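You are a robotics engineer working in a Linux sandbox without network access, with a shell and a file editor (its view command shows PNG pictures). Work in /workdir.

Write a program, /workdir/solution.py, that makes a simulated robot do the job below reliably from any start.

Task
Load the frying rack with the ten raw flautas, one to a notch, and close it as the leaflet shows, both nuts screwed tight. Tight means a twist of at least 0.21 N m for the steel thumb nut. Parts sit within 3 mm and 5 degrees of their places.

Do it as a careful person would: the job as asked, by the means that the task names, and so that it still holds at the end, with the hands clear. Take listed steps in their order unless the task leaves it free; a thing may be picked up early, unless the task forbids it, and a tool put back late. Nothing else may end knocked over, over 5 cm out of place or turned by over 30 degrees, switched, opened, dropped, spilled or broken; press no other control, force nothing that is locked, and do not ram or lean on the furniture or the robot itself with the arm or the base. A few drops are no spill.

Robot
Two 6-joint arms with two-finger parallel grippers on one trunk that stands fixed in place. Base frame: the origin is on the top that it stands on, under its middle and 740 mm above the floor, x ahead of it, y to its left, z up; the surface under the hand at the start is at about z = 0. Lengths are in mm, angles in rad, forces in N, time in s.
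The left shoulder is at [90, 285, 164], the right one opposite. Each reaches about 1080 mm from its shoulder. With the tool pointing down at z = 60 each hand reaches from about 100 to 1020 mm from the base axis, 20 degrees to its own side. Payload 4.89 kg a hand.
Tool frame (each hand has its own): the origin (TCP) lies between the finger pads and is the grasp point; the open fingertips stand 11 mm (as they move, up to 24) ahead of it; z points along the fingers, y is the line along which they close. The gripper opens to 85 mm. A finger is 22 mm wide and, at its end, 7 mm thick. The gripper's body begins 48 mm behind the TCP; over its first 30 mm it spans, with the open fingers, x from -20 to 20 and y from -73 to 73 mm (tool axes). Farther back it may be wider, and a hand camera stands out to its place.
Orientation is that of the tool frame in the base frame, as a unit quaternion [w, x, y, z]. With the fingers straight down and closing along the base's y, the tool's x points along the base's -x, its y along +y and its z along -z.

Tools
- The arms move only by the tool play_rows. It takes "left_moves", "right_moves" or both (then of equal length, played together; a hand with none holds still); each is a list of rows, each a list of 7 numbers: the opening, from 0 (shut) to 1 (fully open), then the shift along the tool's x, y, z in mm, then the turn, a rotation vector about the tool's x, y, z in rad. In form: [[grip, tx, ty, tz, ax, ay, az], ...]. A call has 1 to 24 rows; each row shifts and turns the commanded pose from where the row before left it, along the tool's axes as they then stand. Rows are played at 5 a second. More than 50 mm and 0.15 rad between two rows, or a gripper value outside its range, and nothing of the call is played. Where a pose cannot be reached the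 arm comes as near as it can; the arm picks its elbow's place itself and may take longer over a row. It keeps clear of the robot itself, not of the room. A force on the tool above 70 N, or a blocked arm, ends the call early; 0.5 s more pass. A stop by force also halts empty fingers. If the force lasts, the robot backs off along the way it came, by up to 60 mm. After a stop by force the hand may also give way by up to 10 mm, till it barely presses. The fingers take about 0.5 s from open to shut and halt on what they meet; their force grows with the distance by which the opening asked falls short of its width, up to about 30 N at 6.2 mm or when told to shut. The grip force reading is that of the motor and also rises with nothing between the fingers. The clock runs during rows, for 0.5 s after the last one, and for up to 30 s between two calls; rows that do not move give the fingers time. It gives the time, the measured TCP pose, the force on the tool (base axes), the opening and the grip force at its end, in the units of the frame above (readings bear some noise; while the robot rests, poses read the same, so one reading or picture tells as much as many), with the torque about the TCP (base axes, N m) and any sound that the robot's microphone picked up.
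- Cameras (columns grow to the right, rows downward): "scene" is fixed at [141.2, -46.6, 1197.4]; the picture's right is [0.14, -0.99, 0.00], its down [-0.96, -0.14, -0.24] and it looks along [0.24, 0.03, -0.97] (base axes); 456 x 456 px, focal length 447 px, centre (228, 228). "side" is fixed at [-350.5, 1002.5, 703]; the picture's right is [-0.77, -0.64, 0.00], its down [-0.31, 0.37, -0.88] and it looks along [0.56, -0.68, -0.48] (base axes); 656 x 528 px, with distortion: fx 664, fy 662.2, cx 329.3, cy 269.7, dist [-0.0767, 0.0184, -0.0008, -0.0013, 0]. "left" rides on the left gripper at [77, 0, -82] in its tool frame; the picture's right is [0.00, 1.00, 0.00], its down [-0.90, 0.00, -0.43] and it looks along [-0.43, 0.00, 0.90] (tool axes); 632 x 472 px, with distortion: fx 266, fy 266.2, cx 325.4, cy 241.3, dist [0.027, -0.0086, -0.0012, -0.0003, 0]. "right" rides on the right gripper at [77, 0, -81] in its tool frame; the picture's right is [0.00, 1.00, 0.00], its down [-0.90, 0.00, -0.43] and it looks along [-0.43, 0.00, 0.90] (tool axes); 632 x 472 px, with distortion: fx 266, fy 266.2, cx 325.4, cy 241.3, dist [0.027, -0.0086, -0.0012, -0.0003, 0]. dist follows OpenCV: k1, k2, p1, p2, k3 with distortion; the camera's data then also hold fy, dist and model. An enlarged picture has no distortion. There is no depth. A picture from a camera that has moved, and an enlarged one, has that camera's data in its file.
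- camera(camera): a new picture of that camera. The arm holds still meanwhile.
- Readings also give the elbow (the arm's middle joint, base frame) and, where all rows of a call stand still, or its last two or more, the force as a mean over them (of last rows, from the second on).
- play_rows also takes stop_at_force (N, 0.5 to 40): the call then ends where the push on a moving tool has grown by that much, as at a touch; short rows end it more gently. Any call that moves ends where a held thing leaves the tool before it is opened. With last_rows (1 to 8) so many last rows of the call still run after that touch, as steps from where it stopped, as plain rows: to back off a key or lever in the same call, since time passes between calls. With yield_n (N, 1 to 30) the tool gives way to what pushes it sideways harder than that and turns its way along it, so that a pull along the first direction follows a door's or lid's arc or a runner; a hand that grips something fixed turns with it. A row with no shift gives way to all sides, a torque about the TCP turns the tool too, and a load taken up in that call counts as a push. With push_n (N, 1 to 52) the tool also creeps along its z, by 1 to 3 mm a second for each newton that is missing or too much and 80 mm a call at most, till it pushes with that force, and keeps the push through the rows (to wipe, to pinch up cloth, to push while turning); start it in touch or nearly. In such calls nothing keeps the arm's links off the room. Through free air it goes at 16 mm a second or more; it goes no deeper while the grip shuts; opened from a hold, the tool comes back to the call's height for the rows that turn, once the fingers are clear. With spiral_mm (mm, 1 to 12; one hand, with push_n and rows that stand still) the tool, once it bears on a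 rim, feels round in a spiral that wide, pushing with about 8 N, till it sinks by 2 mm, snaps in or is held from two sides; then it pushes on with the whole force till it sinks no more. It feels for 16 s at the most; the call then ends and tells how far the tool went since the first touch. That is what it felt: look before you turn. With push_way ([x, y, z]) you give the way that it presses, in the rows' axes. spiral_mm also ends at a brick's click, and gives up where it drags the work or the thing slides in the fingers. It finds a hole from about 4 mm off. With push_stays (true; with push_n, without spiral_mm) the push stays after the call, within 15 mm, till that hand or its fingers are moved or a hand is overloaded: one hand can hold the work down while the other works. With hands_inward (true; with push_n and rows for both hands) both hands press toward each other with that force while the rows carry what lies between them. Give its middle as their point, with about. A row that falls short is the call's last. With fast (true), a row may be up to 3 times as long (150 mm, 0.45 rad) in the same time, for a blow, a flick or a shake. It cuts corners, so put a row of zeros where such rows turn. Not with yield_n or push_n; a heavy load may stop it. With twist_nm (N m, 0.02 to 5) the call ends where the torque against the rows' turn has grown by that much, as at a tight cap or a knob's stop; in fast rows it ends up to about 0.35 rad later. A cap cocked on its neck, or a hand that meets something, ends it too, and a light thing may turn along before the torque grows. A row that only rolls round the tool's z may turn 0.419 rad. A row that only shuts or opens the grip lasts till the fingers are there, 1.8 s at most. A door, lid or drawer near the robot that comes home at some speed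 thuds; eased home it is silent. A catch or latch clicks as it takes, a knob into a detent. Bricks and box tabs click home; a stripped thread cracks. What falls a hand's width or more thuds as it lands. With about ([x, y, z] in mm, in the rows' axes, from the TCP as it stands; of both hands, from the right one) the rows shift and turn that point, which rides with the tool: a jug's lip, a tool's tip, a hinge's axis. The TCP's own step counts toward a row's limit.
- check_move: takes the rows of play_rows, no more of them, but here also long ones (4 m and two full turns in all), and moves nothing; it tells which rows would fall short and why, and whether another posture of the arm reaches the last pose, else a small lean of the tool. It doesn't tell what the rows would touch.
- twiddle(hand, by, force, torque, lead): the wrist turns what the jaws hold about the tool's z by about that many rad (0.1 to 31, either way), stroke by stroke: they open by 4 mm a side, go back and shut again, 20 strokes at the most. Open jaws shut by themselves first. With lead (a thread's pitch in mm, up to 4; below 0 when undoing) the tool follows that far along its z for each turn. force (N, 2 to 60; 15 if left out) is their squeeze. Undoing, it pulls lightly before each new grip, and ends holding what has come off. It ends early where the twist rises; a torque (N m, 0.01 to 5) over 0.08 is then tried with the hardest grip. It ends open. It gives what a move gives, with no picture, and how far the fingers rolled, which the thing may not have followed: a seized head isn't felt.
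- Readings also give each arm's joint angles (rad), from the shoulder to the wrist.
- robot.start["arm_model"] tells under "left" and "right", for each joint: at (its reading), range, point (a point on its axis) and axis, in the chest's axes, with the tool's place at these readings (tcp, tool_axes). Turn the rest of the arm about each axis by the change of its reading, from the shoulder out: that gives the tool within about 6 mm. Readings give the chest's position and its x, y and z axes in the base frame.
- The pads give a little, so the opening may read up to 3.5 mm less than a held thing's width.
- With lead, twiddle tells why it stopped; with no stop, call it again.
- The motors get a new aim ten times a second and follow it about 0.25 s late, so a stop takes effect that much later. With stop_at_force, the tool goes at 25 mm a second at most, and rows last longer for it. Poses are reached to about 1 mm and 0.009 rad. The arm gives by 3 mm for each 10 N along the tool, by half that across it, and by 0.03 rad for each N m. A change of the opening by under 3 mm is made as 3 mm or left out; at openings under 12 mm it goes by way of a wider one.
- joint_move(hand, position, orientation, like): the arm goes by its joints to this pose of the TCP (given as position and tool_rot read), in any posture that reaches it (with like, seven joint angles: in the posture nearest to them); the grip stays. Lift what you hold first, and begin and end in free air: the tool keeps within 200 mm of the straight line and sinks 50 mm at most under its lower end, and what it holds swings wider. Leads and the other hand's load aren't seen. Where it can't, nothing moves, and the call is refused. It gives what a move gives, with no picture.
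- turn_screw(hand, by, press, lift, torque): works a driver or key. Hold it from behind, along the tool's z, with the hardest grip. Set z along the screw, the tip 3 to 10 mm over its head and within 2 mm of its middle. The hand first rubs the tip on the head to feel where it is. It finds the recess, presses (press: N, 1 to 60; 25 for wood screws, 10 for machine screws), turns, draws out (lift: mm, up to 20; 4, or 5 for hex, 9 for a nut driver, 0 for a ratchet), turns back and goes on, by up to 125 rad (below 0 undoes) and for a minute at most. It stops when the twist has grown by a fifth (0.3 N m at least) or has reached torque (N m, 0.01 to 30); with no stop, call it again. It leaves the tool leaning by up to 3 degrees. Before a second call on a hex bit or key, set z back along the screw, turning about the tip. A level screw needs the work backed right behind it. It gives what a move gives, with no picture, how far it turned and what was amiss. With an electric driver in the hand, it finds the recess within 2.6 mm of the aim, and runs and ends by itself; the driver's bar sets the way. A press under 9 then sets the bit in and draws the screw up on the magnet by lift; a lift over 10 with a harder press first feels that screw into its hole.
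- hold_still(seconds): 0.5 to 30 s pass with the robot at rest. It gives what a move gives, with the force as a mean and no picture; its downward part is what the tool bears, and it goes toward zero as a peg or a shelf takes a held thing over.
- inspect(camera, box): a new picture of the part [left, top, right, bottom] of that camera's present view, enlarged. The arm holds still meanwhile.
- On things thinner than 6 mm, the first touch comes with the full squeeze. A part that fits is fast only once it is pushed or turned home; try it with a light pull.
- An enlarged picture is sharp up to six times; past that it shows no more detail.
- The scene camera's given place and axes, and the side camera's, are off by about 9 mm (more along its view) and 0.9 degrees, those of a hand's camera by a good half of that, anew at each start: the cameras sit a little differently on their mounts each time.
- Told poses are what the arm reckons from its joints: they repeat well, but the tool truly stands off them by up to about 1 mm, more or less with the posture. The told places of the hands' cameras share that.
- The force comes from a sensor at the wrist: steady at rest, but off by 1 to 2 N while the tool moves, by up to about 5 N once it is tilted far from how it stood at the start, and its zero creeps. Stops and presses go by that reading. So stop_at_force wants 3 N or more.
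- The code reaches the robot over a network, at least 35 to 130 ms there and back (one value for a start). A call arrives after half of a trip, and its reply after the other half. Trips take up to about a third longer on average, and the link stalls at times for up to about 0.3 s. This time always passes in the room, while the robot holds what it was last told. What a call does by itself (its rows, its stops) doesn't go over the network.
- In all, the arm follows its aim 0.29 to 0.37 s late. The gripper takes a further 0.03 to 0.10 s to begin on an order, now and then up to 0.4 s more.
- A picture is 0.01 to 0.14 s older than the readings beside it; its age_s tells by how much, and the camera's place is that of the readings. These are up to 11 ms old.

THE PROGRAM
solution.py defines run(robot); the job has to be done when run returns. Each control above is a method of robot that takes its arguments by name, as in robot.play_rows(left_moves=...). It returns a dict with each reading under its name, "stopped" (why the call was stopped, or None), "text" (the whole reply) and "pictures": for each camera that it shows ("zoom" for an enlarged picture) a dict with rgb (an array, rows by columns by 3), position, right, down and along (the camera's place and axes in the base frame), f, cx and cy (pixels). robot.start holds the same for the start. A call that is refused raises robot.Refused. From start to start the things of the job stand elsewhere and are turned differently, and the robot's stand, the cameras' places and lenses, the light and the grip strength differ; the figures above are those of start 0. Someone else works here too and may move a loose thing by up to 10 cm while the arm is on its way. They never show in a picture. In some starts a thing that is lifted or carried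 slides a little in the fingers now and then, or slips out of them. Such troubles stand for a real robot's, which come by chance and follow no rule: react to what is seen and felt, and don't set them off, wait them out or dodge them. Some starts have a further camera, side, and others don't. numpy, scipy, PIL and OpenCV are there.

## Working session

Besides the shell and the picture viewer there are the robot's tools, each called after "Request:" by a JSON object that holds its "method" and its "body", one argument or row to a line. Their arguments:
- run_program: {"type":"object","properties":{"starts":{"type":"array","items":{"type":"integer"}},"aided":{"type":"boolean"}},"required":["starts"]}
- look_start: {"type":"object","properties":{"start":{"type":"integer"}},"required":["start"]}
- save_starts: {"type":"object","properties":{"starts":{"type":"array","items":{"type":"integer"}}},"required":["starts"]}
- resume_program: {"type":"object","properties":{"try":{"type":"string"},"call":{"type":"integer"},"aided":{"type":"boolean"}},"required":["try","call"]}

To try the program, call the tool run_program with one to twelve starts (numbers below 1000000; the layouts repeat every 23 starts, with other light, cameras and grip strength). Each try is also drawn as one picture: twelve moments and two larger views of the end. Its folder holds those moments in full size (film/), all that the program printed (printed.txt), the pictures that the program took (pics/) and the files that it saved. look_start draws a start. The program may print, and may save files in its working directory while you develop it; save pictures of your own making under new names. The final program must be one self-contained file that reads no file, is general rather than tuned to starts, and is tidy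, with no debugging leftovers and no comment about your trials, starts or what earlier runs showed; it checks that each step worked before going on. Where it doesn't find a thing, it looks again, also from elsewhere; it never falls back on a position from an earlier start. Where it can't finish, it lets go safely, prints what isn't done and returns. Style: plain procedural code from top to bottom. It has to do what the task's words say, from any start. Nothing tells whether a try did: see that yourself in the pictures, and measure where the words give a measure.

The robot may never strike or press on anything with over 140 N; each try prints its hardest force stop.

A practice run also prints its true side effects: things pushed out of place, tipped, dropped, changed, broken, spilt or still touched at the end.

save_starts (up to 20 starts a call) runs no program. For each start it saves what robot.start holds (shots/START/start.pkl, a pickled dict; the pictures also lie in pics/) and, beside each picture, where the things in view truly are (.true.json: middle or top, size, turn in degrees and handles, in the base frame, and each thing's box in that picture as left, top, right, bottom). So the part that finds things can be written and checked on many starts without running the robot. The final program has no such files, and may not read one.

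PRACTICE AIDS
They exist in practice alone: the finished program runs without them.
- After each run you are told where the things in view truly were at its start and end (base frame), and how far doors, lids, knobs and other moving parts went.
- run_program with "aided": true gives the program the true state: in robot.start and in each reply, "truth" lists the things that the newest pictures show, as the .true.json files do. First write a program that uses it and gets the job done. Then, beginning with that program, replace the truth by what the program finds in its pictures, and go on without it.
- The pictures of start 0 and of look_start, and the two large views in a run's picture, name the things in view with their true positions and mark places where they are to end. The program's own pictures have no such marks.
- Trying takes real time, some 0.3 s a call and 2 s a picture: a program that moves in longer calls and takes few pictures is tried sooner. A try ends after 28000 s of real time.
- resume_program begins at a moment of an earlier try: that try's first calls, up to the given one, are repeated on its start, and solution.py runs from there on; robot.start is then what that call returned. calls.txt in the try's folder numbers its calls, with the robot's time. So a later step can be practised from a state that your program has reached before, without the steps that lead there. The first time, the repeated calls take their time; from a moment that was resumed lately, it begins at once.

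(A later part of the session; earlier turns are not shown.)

```bash
cd /workdir && cat src/d_vision.py
```

```text
# ---------------------------------------------------------------- pictures
# A picture is a dict with rgb, the camera's frame, f, its centre, and the edges found in it.
BINS = 12


def camera_frame(T):
    return T @ CAMERA @ S["mount"][S["hand"]]


def shoot(points, margin):
    """An enlarged picture from the hand's camera that shows these points with a margin round them."""
    points = apply(inverse(camera_frame(tool())), np.reshape(points, (-1, 3)))
    lens, depth = S["lens"][S["hand"]], np.maximum(points[:, 2:], 40.0)
    low = ((points[:, :2] - margin) * lens["f"] / depth).min(0)
    high = ((points[:, :2] + margin) * lens["f"] / depth).max(0)
    size = np.array(lens["rgb"].shape[1::-1])
    half = size * np.clip(max((high - low) / size), 1 / 6, 1) / 2
    middle = np.clip((low + high) / 2 + [lens["cx"], lens["cy"]], half, size - half)
    corners = [int(round(v)) for v in (*middle - half, *middle + half)]
    zoom = call("inspect", camera=S["hand"], box=corners)["pictures"]["zoom"]
    axes = Rotation.from_matrix(np.column_stack([zoom["right"], zoom["down"], zoom["along"]]))
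    T = shift(*reading("position")) @ turn(*axes.as_rotvec()) @ turn(*-rotvec(CAMERA))
    hands = [dict(solid, frame=T @ solid["frame"], half=solid["half"] + 1) for solid in fingers(reading("width"))]
    return dict(rgb=zoom["rgb"], tool=T, frame=camera_frame(T), f=zoom["f"], hands=hands,
                centre=np.array([zoom["cx"], zoom["cy"]]) - 0.5)


def project(picture, points):
    p = apply(inverse(picture["frame"]), points)
    return picture["centre"] + picture["f"] * p[..., :2] / np.maximum(p[..., 2:], 1.0)


def on_level(picture, pixels, z):
    """Where the rays through pixels meet the level z."""
    eye = place_of(picture)
    rays = np.insert((pixels - picture["centre"]) / picture["f"], 2, 1.0, axis=-1) @ picture["frame"][:3, :3].T
    return eye + rays * (z - eye[2]) / np.minimum(rays[..., 2:], -1e-3)


def in_view(picture, pixels, border=3):
    return ((pixels > border) & (pixels < np.array(picture["rgb"].shape[1::-1]) - 1 - border)).all(-1)


def sample(image, pixels):
    pixels = np.float32(pixels).reshape(1, -1, 2)
    rows = [cv2.remap(image, pixels[:, i:i + 30000], None, cv2.INTER_LINEAR, borderMode=cv2.BORDER_REPLICATE)[0]
            for i in range(0, pixels.shape[1], 30000)]
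    return np.concatenate(rows)


def yellowness(rgb):
    return np.minimum(rgb[..., 0], rgb[..., 1]) - rgb[..., 2]


def find_edges(image, light, blur, contrast):
    """Points on the edges in an image, finer than a pixel, and the directions in which the edges run."""
    image, light = cv2.GaussianBlur(image, (0, 0), blur), cv2.GaussianBlur(light, (0, 0), 1.2 + blur)
    gx, gy = cv2.Sobel(image, -1, 1, 0) / 8, cv2.Sobel(image, -1, 0, 1) / 8
    xx, yy, xy = (gx * gx).mean(2), (gy * gy).mean(2), (gx * gy).mean(2)
    strength = np.sqrt((xx + yy + np.hypot(xx - yy, 2 * xy)) / 2)
    noise = np.percentile(strength[(light > 5) & (light < 245)], 35)
    v, u = np.nonzero(strength > np.maximum(2.3 * noise, contrast * light / 2.5 / np.hypot(blur, 1)))
    angle = np.arctan2(2 * xy[v, u], (xx - yy)[v, u]) / 2
    pixels, across = np.stack([u, v], 1), np.stack([np.cos(angle), np.sin(angle)], 1)
    before, here, after = sample(strength, pixels - across), strength[v, u], sample(strength, pixels + across)
    beside = np.minimum(*(sample(strength, pixels + side * 3.5 * blur * across) for side in (-1, 1)))
    peak = (here > before) & (here >= after) & (here - beside > 1.6 * noise) & (here > 1.6 * beside)
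    offset = (after - before)[peak] / (4 * here - 2 * before - 2 * after)[peak]
    return pixels[peak] + offset[:, None] * across[peak], across[peak] @ [[0, 1], [-1, 0]]


def bin_of(ways):
    return np.int32(np.round(np.arctan2(ways[..., 1], ways[..., 0]) / np.pi * BINS)) % BINS


def edge_gaps(pixels, ways, size):
    """For each direction an image of how far the nearest edge that runs that way is."""
    pixels = np.int32(np.round(pixels))
    inside = ((pixels >= 0) & (pixels < size)).all(1)
    (u, v), angle = pixels[inside].T, np.arctan2(ways[inside, 1], ways[inside, 0]) / np.pi * BINS
    blank = np.ones((BINS, size[1], size[0]), np.uint8)
    for near in (-0.6, 0, 0.6):
        blank[np.int32(np.round(angle + near)) % BINS, v, u] = 0
    return np.stack([np.minimum(cv2.distanceTransform(b, cv2.DIST_L2, 3), 999) for b in blank])


def keyed(pixels, ways):
    """Edge points with their directions as further coordinates, so that nearness takes both."""
    return np.column_stack([pixels, 3 * (ways[:, 0] ** 2 - ways[:, 1] ** 2), 6 * ways[:, 0] * ways[:, 1]])


def edges(picture, part):
    """The edges of a picture that suit a part; they are worked out once. Where the picture names known things, their
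    edges are left out."""
    name = "dough edges" if part["kind"] == "flauta" else "edges"
    if name not in picture:
        rgb, size = np.float32(picture["rgb"]), pixel_size(picture, place_of(part))
        light = rgb.mean(2)
        if name == "edges":
            pixels, ways = find_edges(rgb, light, 0.8, 0.04)
        else:
            dough = np.dstack([yellowness(rgb), 0.35 * light])
            pixels, ways = find_edges(dough, light + 40, np.clip(1.1 / size, 1, 4), 0.07)
        for thing in picture.get("known", ()):
            known, runs = trace(picture, *outline(thing, place_of(picture), 1.5, solids_but(thing)))
            strange = cKDTree(keyed(size * known, runs)).query(keyed(size * pixels, ways))[0] > 1.8
            pixels, ways = pixels[strange], ways[strange]
        picture[name] = dict(pixels=pixels, ways=ways, tree=cKDTree(keyed(pixels, ways)),
                             gaps=edge_gaps(pixels, ways, picture["rgb"].shape[1::-1]))
    return picture[name]


def pixel_size(picture, point):
    return max(apply(inverse(picture["frame"]), point)[2], 40.0) / picture["f"]


def seen_outline(picture, part, others):
    """The part's outline, as far as it should show in a picture."""
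    step = STEP.get(part["kind"], 3.5)
    points, ways = outline(part, place_of(picture), step, list(others) + picture["hands"])
    shows = in_view(picture, project(picture, points))
    return points[shows], ways[shows]


def trace(picture, points, ways):
    pixels = project(picture, points)
    return pixels, unit(project(picture, points + 0.1 * ways) - pixels)


def match(picture, part, points, ways):
    """For points of an outline: the way across it in the picture, and how many pixels that way the next edge lies."""
    pixels, runs = trace(picture, points, ways)
    found, across = edges(picture, part), runs @ [[0, -1], [1, 0]]
    nearest = found["tree"].query(keyed(pixels, runs))[1]
    step = found["pixels"][nearest] - pixels
    miss = (step * across).sum(1)
    alike = abs((found["ways"][nearest] * runs).sum(1)) > 0.9
    return across, np.where(alike & (abs((step * runs).sum(1)) < 1.5 + abs(miss) / 2), miss, 999.0)


def leeway(picture, part):
    """How many pixels an edge may lie off the part's outline."""
    return max(0.8, part.get("play", ROUGHNESS.get(part["kind"], 0.25)) / pixel_size(picture, place_of(part)))


def likeness(picture, part, others=()):
    """The share of the part's outline that a picture shows; edges of all directions have to show."""
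    points, ways = seen_outline(picture, part, others)
    if len(points) < 12:
        return 0.0
    across, miss = match(picture, part, points, ways)
    allowed = np.full(len(points), leeway(picture, part))
    if part["kind"] in SMALL:  # their polished sides mirror what is behind them, and so may seem narrower
        inward = miss * ((project(picture, place_of(part)) - project(picture, points)) * across).sum(1) > 0
        allowed[inward & (abs(ways @ part["frame"][:3, 2]) > 0.99)] = leeway(picture, dict(part, play=1.5))
    shown = np.exp(-(miss / allowed / 1.7) ** 2)
    length = norm(project(picture, points + ways) - project(picture, points))
    angles = np.arange(8) * np.pi / 8
    weights = length * (np.stack([np.cos(angles), np.sin(angles)], 1) @ across.T) ** 6
    worst = min((weights @ shown + 0.5 * length.mean()) / (weights.sum(1) + length.mean()))
    score = np.sqrt(worst * (length @ shown) / length.sum())
    return float(score * coloured(picture, part, others) if part["kind"] in ("flauta", "tray", "board") else score)


def coloured(picture, part, others):
    """The share of a part's top that has its colour in a picture: the dough's, the tray's red, the board's green or
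    the grey of metal."""
    kind, eye = part["kind"], place_of(picture)
    if kind == "flauta":
        points = apply(part["frame"], [[x, 0, 0] for x in range(-60, 61, 4)])
        points = points + 12 * unit(eye - points)
    elif kind in ("tray", "board"):
        points = apply(part["frame"], [[x, y, 8] for x in range(-135, 136, 15) for y in range(-120, 121, 20)])
    else:
        points = apply(part["frame"], 0.8 * kind_skin(kind))
        points = points[points[:, 2] > points[:, 2].max() - 4]
    points = points[~hidden(points, eye, list(others) + picture["hands"], 0.5)]
    pixels = project(picture, points)[in_view(picture, project(picture, points))]
    if not len(pixels):
        return 0.0
    colours = sample(picture["rgb"], pixels).astype(float)
    red, green, _ = colours.T
    tests = {"flauta": (yellowness(colours) > 0.1 * red) & (red > 0.97 * green), "tray": red > 1.45 * green,
             "board": green > 1.12 * red}
    return np.mean(tests.get(kind, np.ptp(colours, axis=1) < 0.3 * (colours.max(1) + 15)))


def nudged(frame, about, change):
    """A frame shifted and turned by six numbers along and round the axes of another."""
    return about @ shift(*change[:3]) @ turn(*change[3:]) @ inverse(about) @ frame


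def slopes(picture, points, about, slack):
    """How far the points move in the picture for each of the six nudges, by its slack."""
    pixels = project(picture, points)
    return np.stack([project(picture, apply(nudged(np.eye(4), about, 0.01 * change), points)) - pixels
                     for change in np.diag(slack)], -1) * 100


def fit(part, pictures, slack, about=None, others=()):
    """Moves a part till its outline lies on the edges in the pictures. Slack is how far it may be off, along and
    round the axes of the frame about (the base's axes at the part if left out). Gives the part with its likeness."""
    about = shift(*part["frame"][:3, 3]) if about is None else about
    slack, change, random = np.array(slack, float), np.zeros(6), np.random.default_rng(0)
    views = [(p, *seen_outline(p, part, others)) for p in pictures]
    views = [view for view in views if len(view[1]) >= 12]
    if not views:
        return dict(part, likeness=0.0)
    linear = []
    for picture, points, ways in views:
        some = random.permutation(len(points))[:250]
        pixels, runs = trace(picture, points[some], ways[some])
        linear.append((picture, pixels, bin_of(runs), slopes(picture, points[some], about, slack)))
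    guesses = np.zeros((1, 6))
    for spread in (1.0, 0.45, 0.2, 0.09):
        guesses = np.repeat(guesses, 600 // len(guesses), 0)
        guesses[1:] += random.normal(0, spread, (len(guesses) - 1, 6)) * (slack > 0)
        worth = -0.004 * (guesses ** 2).sum(1)
        for picture, pixels, bins, slope in linear:
            gaps, size = edges(picture, part)["gaps"], np.array(picture["rgb"].shape[1::-1]) - 1
            u, v = np.int32(np.clip(pixels[:, :, None] + slope @ guesses.T + 0.5, 0, size[:, None])).transpose(1, 0, 2)
            width = max(leeway(picture, part), 0.25 * spread * np.sqrt((slope ** 2).sum((1, 2)).mean()))
            worth += (1 / (1 + (gaps[bins[:, None], v, u] / width) ** 2)).mean(0) / len(linear)
        guesses = guesses[np.argsort(-worth)[:12]]
    change = guesses[0]
    for width in (3.0, 2.0, 1.5, 1.0, 1.0, 1.0, 1.0):
        moved = dict(part, frame=nudged(part["frame"], about, change * slack))
        normal, pull = np.eye(6), -change
        for picture, _, _ in views:
            points, ways = seen_outline(picture, moved, others)
            if len(points):
                across, miss = match(picture, part, points, ways)
                rows = np.einsum("ij,ijk->ik", across, slopes(picture, points, about, slack))
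                allowed = leeway(picture, part)
                weight = np.exp(-(miss / allowed / width / 1.7) ** 2) / allowed ** 2 / 4
                normal, pull = normal + (rows.T * weight) @ rows, pull + (rows.T * weight) @ miss
        change = change + np.linalg.solve(normal, pull)
    part = dict(part, frame=nudged(part["frame"], about, change * slack))
    return dict(part, likeness=min(likeness(picture, part, others) for picture, _, _ in views))


def sweep(picture, guesses, reach, count):
    """Slides parts that all stand at one spot over the level, by up to reach. Gives the places that suit the picture
    best, as parts with a rough likeness."""
    kind, middle = guesses[0]["kind"], guesses[0]["frame"][:3, 3]
    size = max(norm(s["frame"][:3, 3]) + norm(s["half"]) for s in SHAPES[kind])
    cell = 2.0 if size > 100 else 1.0
    n, pad, level = int(reach / cell), int((size + 30) / cell), middle[2] + LEVEL.get(kind, 0)
    corner = middle[:2] - (n + pad) * cell

    def flattened(pixels, runs):
        spots = on_level(picture, pixels, level)[:, :2]
        return (spots - corner) / cell, unit(on_level(picture, pixels + runs, level)[:, :2] - spots)

    found = edges(picture, guesses[0])
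    gaps = edge_gaps(*flattened(found["pixels"], found["ways"]), (2 * (n + pad) + 1,) * 2)
    nearness = np.uint16(40 * np.exp(-(gaps / 1.8) ** 2))
    best, which = np.zeros((2 * n + 1,) * 2), np.zeros((2 * n + 1,) * 2, int)
    for k, guess in enumerate(guesses):
        cells, runs = flattened(*trace(picture, *outline(guess, place_of(picture), 2.5 * STEP.get(kind, 3.5))))
        total = np.zeros(best.shape, np.uint16)
        for (u, v), b in zip(np.clip(np.int32(np.round(cells)) - n, 0, 2 * pad), bin_of(runs)):
            total += nearness[b, v:v + 2 * n + 1, u:u + 2 * n + 1]
        share = total / (40 * len(cells))
        which[share > best] = k
        best = np.maximum(best, share)
    v, u = np.nonzero(best == ndimage.maximum_filter(best, int(11 / cell)))
    return [dict(guesses[which[v[i], u[i]]], likeness=best[v[i], u[i]],
                 frame=shift((u[i] - n) * cell, (v[i] - n) * cell) @ guesses[which[v[i], u[i]]]["frame"])
            for i in np.argsort(-best[v, u])[:count]]


STEP = {"spacer": 1.5, "nut": 1.5, "flauta": 2.5}  # between the points of an outline
ROUGHNESS = {"flauta": 1.7, "nut": 0.3}  # how far true edges stray from the shape
LEVEL = {"base": 8, "board": 8, "tier": 8, "grid": 8, "handle": 5}  # the height of most edges in the part's frame
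```

```bash
cd /workdir && cat src/e_find.py
```

```text
# ---------------------------------------------------------------- finding things
COUNT = {"base": 1, "tray": 1, "board": 1, "grid": 1, "tier": 1, "handle": 1, "spacer": 4, "nut": 2, "flauta": 10}
LEAST_LIKENESS = {"base": 0.5, "tray": 0.5, "board": 0.5, "grid": 0.55, "tier": 0.55, "handle": 0.5, "spacer": 0.6,
                  "nut": 0.55, "flauta": 0.58}
LEVELS = {"grid": (20, 0, 45), "tier": (20, 0, 45), "handle": (8, 0, 30), "spacer": (0, 55),
          "nut": (0, 70), "flauta": (8, 45)}  # on which parts are looked for; after the first, those of fallen ones
TILT = {"grid": 0.1, "tier": 0.1, "handle": 0.12, "spacer": 0.45, "nut": 0.45, "flauta": 0.25}  # usual in a fallen part
SMALL, PLATES = ("spacer", "nut"), ("grid", "tier", "handle")
DRILL = [(340, 0, 0.25, 0), (270, 1.4, 0.25, 0.35), (330, 1.4, 0.55, -0.3), (270, 0, -0.1, 0), (330, -1.4, 0.55, 0.3),
         (270, -1.4, 0.1, -0.35), (260, 0, 0.5, 0), (300, 0.7, 0.3, 0), (300, -0.7, 0.3, 0)]


def parts_of(*kinds):
    return [part for part in S["parts"] if part["kind"] in kinds]


def loose(*kinds):
    return [part for part in parts_of(*kinds) if "seat" not in part and part is not S["held"]]


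def missing(kind):
    return COUNT[kind] - len(parts_of(kind))


def forget(part):
    S["parts"] = [other for other in S["parts"] if other is not part]
    S["last seen"][part["kind"]] = place_of(part)[:2]
    S["to seek"].add(part["kind"])


def move_rack(frame):
    S["rack"]["frame"] = flat(*frame[:3, 3], heading(frame))
    for part in S["parts"]:
        if "seat" in part:
            part["frame"] = S["rack"]["frame"] @ part["seat"]


def viewing(target, away, yaw, pitch, aside=0.0):
    """The tool frame at which the camera has a point so far away, above the fingers in its picture."""
    T = pointing([0, 0, 0], yaw, pitch)
    camera = camera_frame(T)
    return shift(*target - away * camera[:3, :3] @ unit(np.array([aside, -0.2, 1.0])) - camera[:3, 3]) @ T


def go_if_clear(goal):
    if clearance(goal, S["opening"][S["hand"]], obstacles(), loaded=True) > 25 and reachable(goal):
        travel(goal)
        return True
    return False


def look_at(target, away, margin, twist=0.0):
    """A picture of a point, from above or as nearly so as the arm allows; None if it allows none."""
    if not S["held"] and target[1] * SIDE[S["hand"]] > 170:
        use("left" if target[1] > 0 else "right")
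    outward = np.arctan2(*(target - shoulder())[1::-1])
    for yaw, pitch in itertools.product((0, 0.7, -0.7), (0.25, 0.45, 0.65, 0.05)):
        if go_if_clear(viewing(target, away, outward + twist + yaw, pitch + 0.3 * abs(twist))):
            return shoot(target, margin)
    return None


def look_for(kind, target, away, margin, twist):
    """A picture of a point in which a new part may be; one of metal is easily mistaken for bits of the others."""
    picture = look_at(target, away, margin, twist)
    if picture and kind != "flauta":
        picture["known"] = [part for part in parts_of("base", "flauta", *PLATES) if (kind in SMALL or "homes" in S)
                            and in_view(picture, project(picture, part_skin(part))).any()]
    return picture


def rests(kind, fallen):
    """The ways in which a part may rest on the level z = 0, as groups of frames."""
    def turned(frame, n, span=np.pi):
        return [turn(z=angle) @ frame for angle in np.arange(n) * span / n]

    if kind == "spacer":
        return [[shift(z=15)], turned(shift(z=10.5) @ ALONG_X, 15)]
    if kind == "nut":
        return [[shift(z=14)], [shift(z=6) @ turn(x=np.pi)], turned(shift(z=13.5) @ ALONG_X, 24, 2 * np.pi),
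                turned(shift(z=14.7) @ turn(y=1.035), 24, 2 * np.pi)]
    if kind == "flauta":
        return [turned(shift(z=11.5), 60)]
    toppled = shift(z=12.7) @ turn(x=1.618) if kind == "handle" else shift(z=10) @ turn(x=0.33)
    return [turned(np.eye(4), 90)] + ([turned(toppled, 180, 2 * np.pi)] if fallen else [])


def fitted(part, pictures, slack, others):
    """A part fitted to pictures, at about the tilt that it has."""
    kind = part["kind"]
    tilt = 0.1 * TILT[kind] if part.get("askew") else 0.02 if kind == "flauta" else 0
    yaw = 0.1 if kind in SMALL else 0.05 if kind == "flauta" else 0.02
    return fit(part, pictures, [slack, slack, slack, tilt, tilt, yaw], others=others)


def fitted_askew(part, pictures, slack):
    """A part that may have fallen, fitted to pictures from many tilts. It counts as level unless a tilt suits them
    clearly better. The grid's rods look alike, so it is also tried a rod further each way."""
    def tilted(start, angle):
        frame = nudged(start, shift(*start[:3, 3]), [0, 0, 0, tilt * np.cos(angle), tilt * np.sin(angle), 0])
        slacks = [slack, slack, slack, tilt / 2, tilt / 2, tilt / 3]
        return fit(dict(part, frame=frame, askew=True), pictures, slacks, others=others)

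    tilt, others = TILT[part["kind"]], covers(part["kind"])
    level = shift(*place_of(part)) @ part["rest"]
    starts = [level @ shift(x) for x in ((0, -ROD_PITCH, ROD_PITCH) if part["kind"] == "grid" else (0,))]
    found = [fitted(dict(part, frame=start, askew=False), pictures, slack, others) for start in starts]
    found += [tilted(start, angle) for start in starts for angle in np.arange(6) * np.pi / 3]
    return max(found, key=lambda part: part["likeness"] - 0.07 * part["askew"])


def covers(kind):
    """The solids that may hide a new part of a kind."""
    kinds = ("base",) + (("handle",) if kind in PLATES else PLATES) + (("flauta",) if kind == "board" else ())
    return solids_of(part for part in S["parts"] if "seat" in part or part["kind"] in kinds and part["kind"] != kind)


def refit(part, pictures, slack):
    """Corrects the place of a part by new pictures. Gives whether they show it."""
    found = fitted(part, pictures, slack, solids_but(part))
    if found["likeness"] < LEAST_LIKENESS[part["kind"]] - (0.2 if part["kind"] in SMALL else 0.08):
        return False
    part.update(found)
    return True


def propped(part, eye):
    """The part slid along its line of sight to where it shows and rests on the table or on known things; None if it
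    is one of those."""
    def near(solids):
        return [solid for solid in solids if distance(solid, frames[:, :3, 3]).min() < norm(points).max()]

    def free(i):
        return shows[i] and gap(apply(frames[i], points), solids, 0.0) > -1.9

    kind, ray, points = part["kind"], eye - place_of(part), kind_skin(part["kind"])
    rises = np.arange(8 if kind == "flauta" and missing("board") else 0, 101, 2) - part_skin(part)[:, 2].min()
    frames = np.array([shift(*ray * rise / ray[2]) @ part["frame"] for rise in rises])
    cores = np.array([apply(frame, points[::4] / 2) for frame in frames])
    for peer in near(solids_of(parts_of(*SMALL) if kind in SMALL else parts_of(kind))):
        if np.mean(distance(peer, cores) < 0, 1).max() > 0.5:
            return None
    shows, solids = ~hidden(frames[:, :3, 3] + 11 * unit(ray), eye, solids_but()), near(solids_but())
    i = next(filter(free, range(abs(rises).argmin(), len(rises))), None)
    while i and free(i - 1):
        i -= 1
    return None if i is None else dict(part, frame=frames[i])


def candidates(picture, kind, spot, level, fallen=False):
    """The parts of a kind that a picture may show on about a level, the likeliest first."""
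    reach, count, keep = (62, 5, 16) if kind in SMALL else (72, 10, 40) if kind == "flauta" else (200, 6, 12)
    tiles = [spot + [x, y, level] for x, y in itertools.product(2 * reach * np.arange(-2, 3), repeat=2)]
    tiles = [tile for tile in tiles if in_view(picture, project(picture, tile), -40)] if reach < 100 else [tiles[12]]
    sought = dict(kind=kind, shape=rack_shape(False, True)) if kind == "base" else dict(kind=kind)
    rough = [part for tile in tiles for group in rests(kind, fallen)
             for part in sweep(picture, [dict(sought, frame=shift(*tile) @ T) for T in group], reach, count)]
    rough = (part for part in likeliest_first(rough) if in_view(picture, project(picture, place_of(part)), 20)
             and distance(BACK_WALL, place_of(part)) > -10)
    if reach < 100:
        rough = filter(None, (propped(part, place_of(picture)) for part in rough if coloured(picture, part, []) > 0.4))
    found = [fitted(part, [picture], 1.5 if kind in SMALL else 4, [] if kind == "base" else covers(kind))
             for part in itertools.islice(rough, keep)]
    return likeliest_first(dict(part, rest=shift(*-place_of(part)) @ part["frame"]) for part in found
                           if part["likeness"] > LEAST_LIKENESS[kind] - 0.3)


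def likeliest_first(parts):
    return sorted(parts, key=lambda part: -part["likeness"])


def among(part, others):
    """Whether one of the others is of a part's kind and in its place."""
    return any(other["kind"] == part["kind"] and norm(place_of(other) - place_of(part)) < 12 for other in others)


def is_sure(part):
    return part["likeness"] > LEAST_LIKENESS[part["kind"]]


def has_room(part):
    """Whether a part can be where it seems to be. It may have pushed its neighbours aside a little."""
    fixed = [TABLE] + solids_of(other for other in S["parts"] if "seat" in other or other is S["rack"])
    if gap(part_skin(part), fixed) < -7 or distance(BACK_WALL, place_of(part)) < -10:
        return False
    if part["kind"] in PLATES:
        return all(norm(place_of(part) - place_of(other)) > 40 for other in loose(*PLATES))
    return gap(part_skin(part), solids_but()) > -10 and not among(part, S["parts"])


def shows_whole(picture, part):
    points = part_skin(part)
    return (in_view(picture, project(picture, points)) & ~hidden(points, place_of(picture), picture["hands"])).all()


def second_thoughts(part, picture, view):
    """What a part in a picture may be, given a new view: it may lie elsewhere along the line of sight, and a spacer or
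    nut may rest in another way."""
    kind, place = part["kind"], place_of(part)
    ray = unit(place_of(picture) - place)
    if kind not in SMALL:
        slid = [dict(part, frame=shift(*ray * step) @ part["frame"]) for step in range(-39, 100, 3)]
        best = max(slid, key=lambda guess: likeness(view, dict(guess, play=2.0), covers(kind)))
        return [part] if among(best, [part]) else [part, best]
    others = [other for rise in (0, 30) for other in candidates(view, kind, place * [1, 1, 0], place[2] - 14 + rise)]
    return [part] + likeliest_first(other for other in others if norm(np.cross(place_of(other) - place, ray)) < 25)[:2]


def examined(part, picture):
    """A part that a picture may show, as two views agree on it once it has been seen from near; None if no two do."""
    kind, size, views = part["kind"], norm(kind_skin(part["kind"])).max(), [picture]
    for twist in (-0.9, 0.9, 0.0):
        view = look_for(kind, place_of(part), 200 + size, 45 + size, twist)
        if view:
            found = [(fitted_askew(guess, [other, view], 6), other)
                     for guess in second_thoughts(part, picture, view) for other in views]
            best = likeliest_first(dict(seen, likeness=min(likeness(p, seen, covers(kind)) for p in (other, view)))
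                                   for seen, other in found)[0]
            if best["likeness"] > LEAST_LIKENESS[kind] - 0.05:
                return best
            if max(best["likeness"], part["likeness"] - 0.4) < 0.3:
                return None
            views.append(view)
    return None


def note(part, picture, fallen):
    """Adds a part that a picture may show to the known ones, after a closer look if there is any doubt. Gives whether
    it is there."""
    if fallen or part["likeness"] < LEAST_LIKENESS[part["kind"]] + 0.15 or not shows_whole(picture, part):
        part = examined(part, picture)
    if part is None or not has_room(part):
        return False
    S["parts"].append(part)
    return True


def note_all(picture, kinds, spot, n, fallen, mistakes):
    """Notes the missing parts that a picture shows on their n-th level. Of doubtful ones only the likeliest are
    examined, and none that has turned out a mistake before."""
    def is_new(part):
        return missing(part["kind"]) and has_room(part) and not among(part, mistakes)

    found, doubtful = [], []
    for kind in kinds:
        if missing(kind) and n < len(LEVELS[kind]):
            found += candidates(picture, kind, spot, LEVELS[kind][n], fallen)
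    for part in likeliest_first(found):
        if is_new(part) and is_sure(part) and not note(part, picture, fallen):
            mistakes.append(part)
        elif is_new(part) and not among(part, doubtful):
            doubtful.append(part)
    doubtful = [fitted_askew(part, [picture], 3) for part in list(filter(is_new, doubtful))[:5]]
    for part in likeliest_first(doubtful)[:2]:
        if is_new(part) and part["likeness"] > LEAST_LIKENESS[part["kind"]] - 0.12 and not note(part, picture, True):
            mistakes.append(part)


def spots(hint, spacing):
    """Points all over the table, the nearest to a hint first."""
    grid = [hint + spacing * np.array([0.87 * i, j + i % 2 / 2]) for i in range(-4, 5) for j in range(-7, 8)]
    grid = np.unique(np.clip([p for p in grid if 0 < p[0] < 600 and abs(p[1]) < 680], [90, -580], [480, 580]), axis=0)
    return [np.append(p, 0) for p in sorted(grid, key=lambda p: norm(p - hint))]


def search(kinds, wanted, fallen):
    """Looks over the table for parts of these kinds, first where they were last seen, till none of the wanted kinds
    is missing. With fallen, they may also lie askew and on top of other things."""
    away, margin, spacing = (400, 150, 230) if kinds[0] in SMALL else (450, 230, 260)
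    hint, mistakes = S["last seen"][max(wanted, key=missing)], {0.0: [], 0.8: []}
    for spot, twist in sorted(itertools.product(spots(hint, spacing), mistakes),
                              key=lambda view: norm(view[0][:2] - hint) + (250 if fallen else 500) * view[1]):
        picture = any(map(missing, wanted)) and look_for(kinds[0], spot, away, margin, twist)
        if picture:
            for part in loose(*kinds):
                if norm(place_of(part) - spot) < 160 and shows_whole(picture, part):
                    if fitted(part, [picture], 3, solids_but(part))["likeness"] < 0.35:
                        forget(part)
            for n in range(3 if fallen or twist else 1):
                note_all(picture, kinds, spot, n, fallen, mistakes[twist])
    S["to seek"] -= set(wanted)


def find_under(parts, kind):
    """Looks for the tray or board on which these parts lie; the job can be done without it."""
    if parts and missing(kind):
        spot = np.mean([place_of(part) for part in parts], 0) * [1, 1, 0]
        picture = look_at(spot, 450, 230)
        for part in filter(is_sure, candidates(picture, kind, spot, 0)[:1] if picture else []):
            S["parts"].append(dict(part, frame=flat(*place_of(part)[:2], 0, heading(part["frame"]))))


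def find_rack():
    """Looks for the rack, first where it was last seen."""
    known = S["rack"]["frame"]
    for twist in (0.0, 0.8):
        for spot in spots(known[:2, 3], 260)[:7]:
            picture = look_at(spot, 460, 245, twist)
            found = picture and candidates(picture, "base", spot, 0)
            if found and is_sure(found[0]):
                yaw = heading(known) + wrap(heading(found[0]["frame"]) - heading(known), np.pi)
                move_rack(flat(*place_of(found[0])[:2], 0, yaw))
                S["rack is"] = "just found"
                return
    raise GiveUp("the rack isn't to be found")


def rack_shape(dots, plates):
    """The rack with all that is in it. Its dots, which a load shades, and the plates' edges are looked for as told."""
    load = [dict(solid, seen=solid["seen"] and plates and part["kind"] != "flauta") for part in S["parts"]
            if "seat" in part for solid in solids_of([dict(part, frame=part["seat"])])]
    return [solid if dots or not load else dict(solid, holes=[]) for solid in SHAPES["base"]] + load


def follow_rack(picture, slack, by_posts):
    """Corrects the place of the rack by a picture; by_posts leaves out the plates, which have play on them. A slack
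    under 1 mm means that the rack was seen there a moment ago."""
    def fit_rack(rack, slack, plates):
        rack = dict(rack, shape=rack_shape(True, plates))
        return fit(rack, [picture], [slack, slack, 0.25, 0, 0, slack / 150], others=others)

    others = solids_of(part for part in S["parts"] if "seat" not in part and part is not S["rack"])
    known = flat(*place_of(S["rack"])[:2], S["floor"][S["hand"]], heading(S["rack"]["frame"]))
    found = fit_rack(dict(S["rack"], frame=known), slack, True)
    least = 0.35 if S["rack is"] == "just found" or slack < 1 else 0.5
    if likeness(picture, dict(found, shape=rack_shape(False, True), play=1.0), others) < least:
        S["rack is"] = "lost"
        raise Setback("the rack isn't where it was")
    move_rack((fit_rack(found, 0.5, False) if by_posts else found)["frame"])


def calibrate():
    """Finds how the working hand's camera truly sits, from pictures of the rack from many sides."""
    anchors, sightings = DOTS[[0, 4, 40, 44, 80, 84]], []
    scale = np.array([8, 8, 8, 0.012, 0.012, 0.012])

    def misses(x):
        mount, points = shift(*x[:3]) @ turn(*x[3:6]), apply(flat(*x[6:]), anchors)
        return np.concatenate([0.3 * x[:6] / scale] + [
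            (project(dict(picture, frame=picture["tool"] @ CAMERA @ mount), points) - pixels).ravel()
            * pixel_size(picture, points[0]) for picture, pixels in sightings])

    for away, yaw, pitch, aside in DRILL * 3:
        middle = place_of(S["rack"]) + [0, 0, 8]
        outward = np.arctan2(*(middle - shoulder())[1::-1])
        if not go_if_clear(viewing(middle, away, outward / 2 + yaw * SIDE[S["hand"]], pitch, aside * SIDE[S["hand"]])):
            continue
        picture = shoot(middle, 150)
        guesses = [dict(S["rack"], frame=S["rack"]["frame"] @ turn(z=angle)) for angle in (-0.025, 0, 0.025)]
        slack = [3, 3, 5, 0.015, 0.015, 0.02]
        found = likeliest_first(fit(part, [picture], slack) for part in sweep(picture, guesses, 35, 6))[0]
        found = fit(found, [picture], slack)
        if found["likeness"] < 0.6:
            find_rack()
            continue
        sightings.append((picture, project(picture, apply(found["frame"], anchors))))
        while True:
            best = least_squares(misses, [0] * 6 + [*place_of(found), heading(found["frame"])],
                                 x_scale=[*scale, 8, 8, 8, 0.012])
            if best.fun.std() < 0.45 or len(sightings) == 1:
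                break
            sightings.pop(0)
        S["mount"][S["hand"]] = shift(*best.x[:3]) @ turn(*best.x[3:6])
        move_rack(flat(*best.x[6:]))
        S["floor"][S["hand"]] = best.x[8]
        if len(sightings) >= 6:
            return
    raise GiveUp("the %s camera couldn't be calibrated" % S["hand"])
```

```bash
cd /workdir && cat build.py hooks.py resm.py /tmp/g1.py br.sh lg.sh ed.py show.py; ls runs | tail -20
```

```text
"""build.py [main]  -> solution.py; with a main file also the dev hooks"""
import glob,sys
parts=[open(f).read().strip('\n') for f in sorted(glob.glob('/workdir/src/[a-y]_*.py'))]
for extra in sys.argv[1:]: parts.append(open(extra).read().strip('\n'))
open('/workdir/solution.py','w').write('\n\n\n'.join(parts)+'\n')
print(sum(p.count('\n')+3 for p in parts),'lines')
# ======== development hooks (not part of the final program)
import base64, pickle, time, traceback, zlib
np.set_printoptions(precision=2, suppress=True, linewidth=200)
DEV = dict(calls=0, pics=[], states={}, depth=0, log=open("log.txt", "w"), t0=time.time())
def say(*a):
    print("[%d t=%.0f w=%.0f]" % (DEV["calls"], S.get("reading", {}).get("t", 0), time.time() - DEV["t0"]), "  " * DEV["depth"], *a, file=DEV["log"], flush=True)
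def brief(v):
    if isinstance(v, dict) and "kind" in v:
        F = v["frame"]
        return "%s%s yaw%.1f z%s L%.2f" % (v["kind"], F[:3, 3].round(1), np.degrees(heading(F)), F[:3, 2].round(3), v.get("likeness", 0))
    if isinstance(v, dict) and "rgb" in v: return "pic%s" % v.get("n")
    if isinstance(v, np.ndarray) and v.shape == (4, 4):
        lean, yaw = lean_and_yaw(v)
        return "T%s yaw%.2f lean%s" % (v[:3, 3].round(1), yaw, lean[:2].round(3)) if v[2, 2] < 0 else "F%s" % v[:3, 3].round(1)
    if isinstance(v, (list, tuple)): return "[" + ", ".join(brief(x) for x in v[:3]) + ("..%d" % len(v) if len(v) > 3 else "") + "]"
    if callable(v): return "fn"
    if isinstance(v, (float, np.floating)): return "%.2f" % v
    return str(v)[:60]
def logged(name, after=None, enter=True):
    inner = globals()[name]
    def wrapper(*a, **k):
        if enter: say(name, *map(brief, a))
        DEV["depth"] += 1
        try:
            r = inner(*a, **k)
        except Exception as e:
            DEV["depth"] -= 1; say(name, "raised", type(e).__name__, e); raise
        DEV["depth"] -= 1
        if after: say(name, "->", after(r, *a))
        return r
    globals()[name] = wrapper
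def snapshot():
    return pickle.loads(pickle.dumps({k: v for k, v in S.items() if k not in ("robot", "reading", "lens")}))
_call, _shoot, _fill, _run, _fit, _likeness = call, shoot, work_on, run, fit, likeness
DEV["fits"] = []
def fit(*a, **k):
    r = _fit(*a, **k); DEV["fits"] = DEV["fits"][-3:] + [r]; return r
def likeness(picture, part, *a):
    r = _likeness(picture, part, *a)
    if "play" in part: DEV["L"] = r
    return r
def call(name, **k):
    DEV["calls"] += 1
    if DEV["calls"] > DEV.get("limit", 1600): raise RuntimeError("call limit")
    r = _call(name, **k)
    if name in ("twiddle",) or "spiral_mm" in k or "push_n" in k: say(name, {a: b for a, b in k.items() if "moves" not in a and a != "hand"}, {a: b for a, b in r.items() if not a.startswith(("left_", "right_", "chest")) and a not in ("text", "t", "pictures")}, tool()[:3, 3], reading("force"), reading("wrist_torque"), reading("width"))
    elif r.get("stopped"): "changed by as much" in r["stopped"] or say("STOP", r["stopped"][:200], tool()[:3, 3], reading("force"))
    for key in r:
        if "fall short" in key and DEV.get("verbose"): say(r[key][-170:])
        if "sound" in key or "hear" in key: say("SOUND", key, r[key])
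    return r
def shoot(*a):
    p = _shoot(*a); p["n"] = len(DEV["pics"])
    DEV["pics"].append(dict({k: p[k] for k in ("tool", "frame", "f", "centre", "hands", "n")}, png=cv2.imencode(".png", p["rgb"])[1], state=snapshot(), call=DEV["calls"], width=float(reading("width"))))
    return p
def work_on(kind, seat, *a):
    DEV["states"][DEV["calls"]] = snapshot(); say("==== FILL", kind, seat[:3, 3])
    _fill(kind, seat, *a)
state = lambda r, *a: "%s at %s F%s M%s w%.1f g%.1f" % (r, tool()[:3, 3].round(1), reading("force"), reading("wrist_torque"), reading("width"), reading("grip_force"))
logged("find_rack", lambda r: brief(S["rack"]))
logged("calibrate", lambda r: "%s %s %s" % (S["mount"][S["hand"]][:3, 3], 1000 * rotvec(S["mount"][S["hand"]]), brief(S["rack"])))
logged("look_at", lambda r, *a: "%s %s" % (brief(r), a[0]), False)
logged("candidates", lambda r, p, k, s, l, *a: "%s %s: %s" % (k, l, " ".join("%s%.2f" % (place_of(q).round(), q["likeness"]) for q in sorted(r, key=lambda q: -q["likeness"])[:12])), False)
logged("choose_grip", lambda r, *a: S["hand"] + " " + brief(r), False)
_note = note
def note(part, *a):
    k = len(DEV["pics"]); r = _note(part, *a)
    if len(DEV["pics"]) > k: say("note", brief(part), "->", r, [brief(f) for f in DEV["fits"][-2:]])
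    return r
logged("refit", lambda r, part, pics, s: "%s %s %s" % (r, brief(pics), brief(part)), False)
logged("follow_rack", lambda r, p, *s: "%s %s L%.2f" % (brief(p), brief(S["rack"])[:-19], DEV["L"]), False)
logged("look_in_hand", lambda r, p: "%s %s %s rot%s kept %.2f slid %.2f %s" % (r, brief(p), S["held"]["in hand"][:3, 3], (1000 * S["held"]["in hand"][:3, 2]).round(), DEV["fits"][-2]["likeness"], DEV["fits"][-1]["likeness"], (inverse(tool()) @ DEV["fits"][-1]["frame"])[:3, 3]), False)
logged("choose_seat", lambda r, *a: brief(r), False)
logged("feel", lambda r, *a: "%s err%s" % (state(r), tool()[:3, 3] - a[0][:3, 3]), False)
logged("set_opening", lambda r, *a: "%s %s" % (a[0], state(r)), False)
logged("sits", lambda r, p, s: "%s %s L%.2f %s" % (r, p["kind"], s["likeness"], (inverse(p["frame"]) @ s["frame"])[:3, 3]), False)
logged("screw_on", lambda r, n: "rise %.1f stopped %s tight %s L%.2f" % (n["rise"], n["stopped"], n.get("tight"), DEV["fits"][-1]["likeness"]), False)
logged("slide_down", lambda r, seat, *a: "height %.1f" % height_over(seat), False)
_play = play
def play(frames, **k):
    r = _play(frames, **k)
    if len(frames) == 11 and not k and norm(frames[0][:3, 3] - frames[-1][:3, 3]) < 0.01: say("rub", state(r), tool()[:3, 3] - frames[-1][:3, 3])
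    return r
logged("travel", lambda r, g: brief(g), False)
for _n in ("drag", "set_down", "back_off", "forget", "put_in"): logged(_n)
def run(robot):
    try:
        main(robot) if "main" in globals() else _run(robot)
    except Exception:
        say(traceback.format_exc()); print(traceback.format_exc()[-600:])
    for part in S["parts"]: say("END", brief(part), "seated" if "seat" in part else "")
    DEV["states"][DEV["calls"]] = snapshot()
    pickle.dump((DEV["pics"], DEV["states"]), open("log.pkl", "wb"))
def resume(robot, packed):
    S.update(pickle.loads(zlib.decompress(base64.b64decode(packed))), robot=robot, reading=robot.start)
    S["lens"] = {h: dict(rgb=np.zeros((472, 632, 3)), f=266.0, cx=325.4, cy=241.3) for h in SIDE}
"""resm.py go.py run:start:call ...: builds solution.py that resumes with whichever saved state fits robot.start"""
import sys,pickle,glob,base64,zlib,subprocess,os
import numpy as np
table=[]
for arg in sys.argv[2:]:
    run,start,call=arg.split(':')
    d=glob.glob(f'/workdir/runs/{int(run):03d}_start{start}')[0]
    c='/tmp/cache/'+d.split('/')[-1]+'/states.pkl'
    states=pickle.load(open(c,'rb')) if os.path.exists(c) else pickle.load(open(d+'/log.pkl','rb'))[1]
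    st=states[int(call)]; st.setdefault('homes',[]); st.setdefault('setbacks',0); st.setdefault('to seek',set())
    table.append((st['aim'][st['hand']][:3,3].round(1).tolist(),st['hand'],int(call),base64.b64encode(zlib.compress(pickle.dumps(st))).decode()))
    print(arg,table[-1][:3],st['to seek'],len(st['homes']),[(p['kind'],p['frame'][:3,3].round()) for p in st['parts'] if 'seat' not in p and p['kind'] in('tier','grid','handle')])
open('/tmp/resume.py','w').write(open(sys.argv[1]).read()+f'''
def main(robot):
    spot, hand, n, packed = min({table!r}, key=lambda e: norm(np.array(robot.start[e[1] + "_position"]) - e[0]))
    resume(robot, packed)
    DEV["calls"] = n
    DEV["limit"] = n + 110
    go()
''')
subprocess.run(['python3','/workdir/build.py','hooks.py','/tmp/resume.py'],cwd='/workdir')
def go():
    global leaflet
    _leaflet, n = leaflet, 19 - len(steps_left()) + 1
    leaflet = lambda: _leaflet()[:n]
    load_and_close()
    if S["to confirm"]: confirm()
#!/bin/bash
# br.sh run start fromcall tocall
W=${W:-185} ./lg.sh $1 $2 | awk -v a=$3 -v b=$4 '{n=substr($1,2)+0} n>=a&&n<=b' | grep -vE "${X:-travel|sits -> True|follow_rack|look_at|back_off|put_in F|choose_seat}" | sed -E 's/ M\[[^]]*\]//; s/ err\[[^]]*\]//; s/ kept .*//'
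#!/bin/bash
# lg.sh run start [from to]
f=$(ls -d /workdir/runs/$(printf %03d $1)_start$2)/log.txt
sed -E 's/ t=[0-9]+ w=[0-9]+\] +/] /; s/ +/ /g; s/\[ /[/g; s/ z\[0\. 0\. 1\.\]//g' $f | cut -c1-${W:-190} | sed -n "${3:-1},${4:-\$}p"
def sub(name,old,new,count=1):
    import glob
    p=glob.glob(f'/workdir/src/{name}_*.py')[0] if len(name)==1 else name
    s=open(p).read(); assert s.count(old)>=1,('NOT FOUND',old[:70]); assert count!=1 or s.count(old)==1,('MANY',old[:70])
    open(p,'w').write(s.replace(old,new))
def func(name,fn,new):
    """replace a whole top-level function"""
    import glob,re
    p=glob.glob(f'/workdir/src/{name}_*.py')[0]; s=open(p).read()
    m=re.search(r'^def '+fn+r'\(.*?(?=\n\n\n\S|\n*\Z)',s,re.S|re.M); assert m,fn
    open(p,'w').write(s[:m.start()]+new.strip('\n')+s[m.end():])
"""show.py run start cols n n n...  -> v/s.png with the state AFTER each picture (next picture's state) overlaid; suffix r = raw"""
exec(open('/workdir/dev.py').read())
run,start,cols,*ns=sys.argv[1:]
pics,states=logof(run,start); ims=[]
for n in ns:
    p=pics[int(n.rstrip('r'))]; enter(p)
    if n.endswith('r'): ims.append(overlay(p,[],text=n)); continue
    im=None; parts=[q for q in S['parts'] if in_view(p,project(p,place_of(q)),-150)]
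    im=overlay(p,[],text=n)
    for q in parts:
        oth=solids_but(q); pts,w=seen_outline(p,q,oth)
        if len(pts)<3: continue
        ok=abs(match(p,q,pts,w)[1])<1.7*leeway(p,q)
        for uv,o in zip(project(p,pts),ok): cv2.circle(im,tuple(int(round(v)) for v in uv),1,(0,255,0) if o else (255,0,255),-1)
    ims.append(im)
tile(ims,int(cols),'v/s.png')
028_start165
028_start166
028_start167
029_start164
030_start166
031_start166
032_start173
032_start175
032_start177
032_start190
033_start177
034_start173
035_start173
036_start200
036_start201
036_start202
036_start203
036_start204
036_start205
037_start204
```

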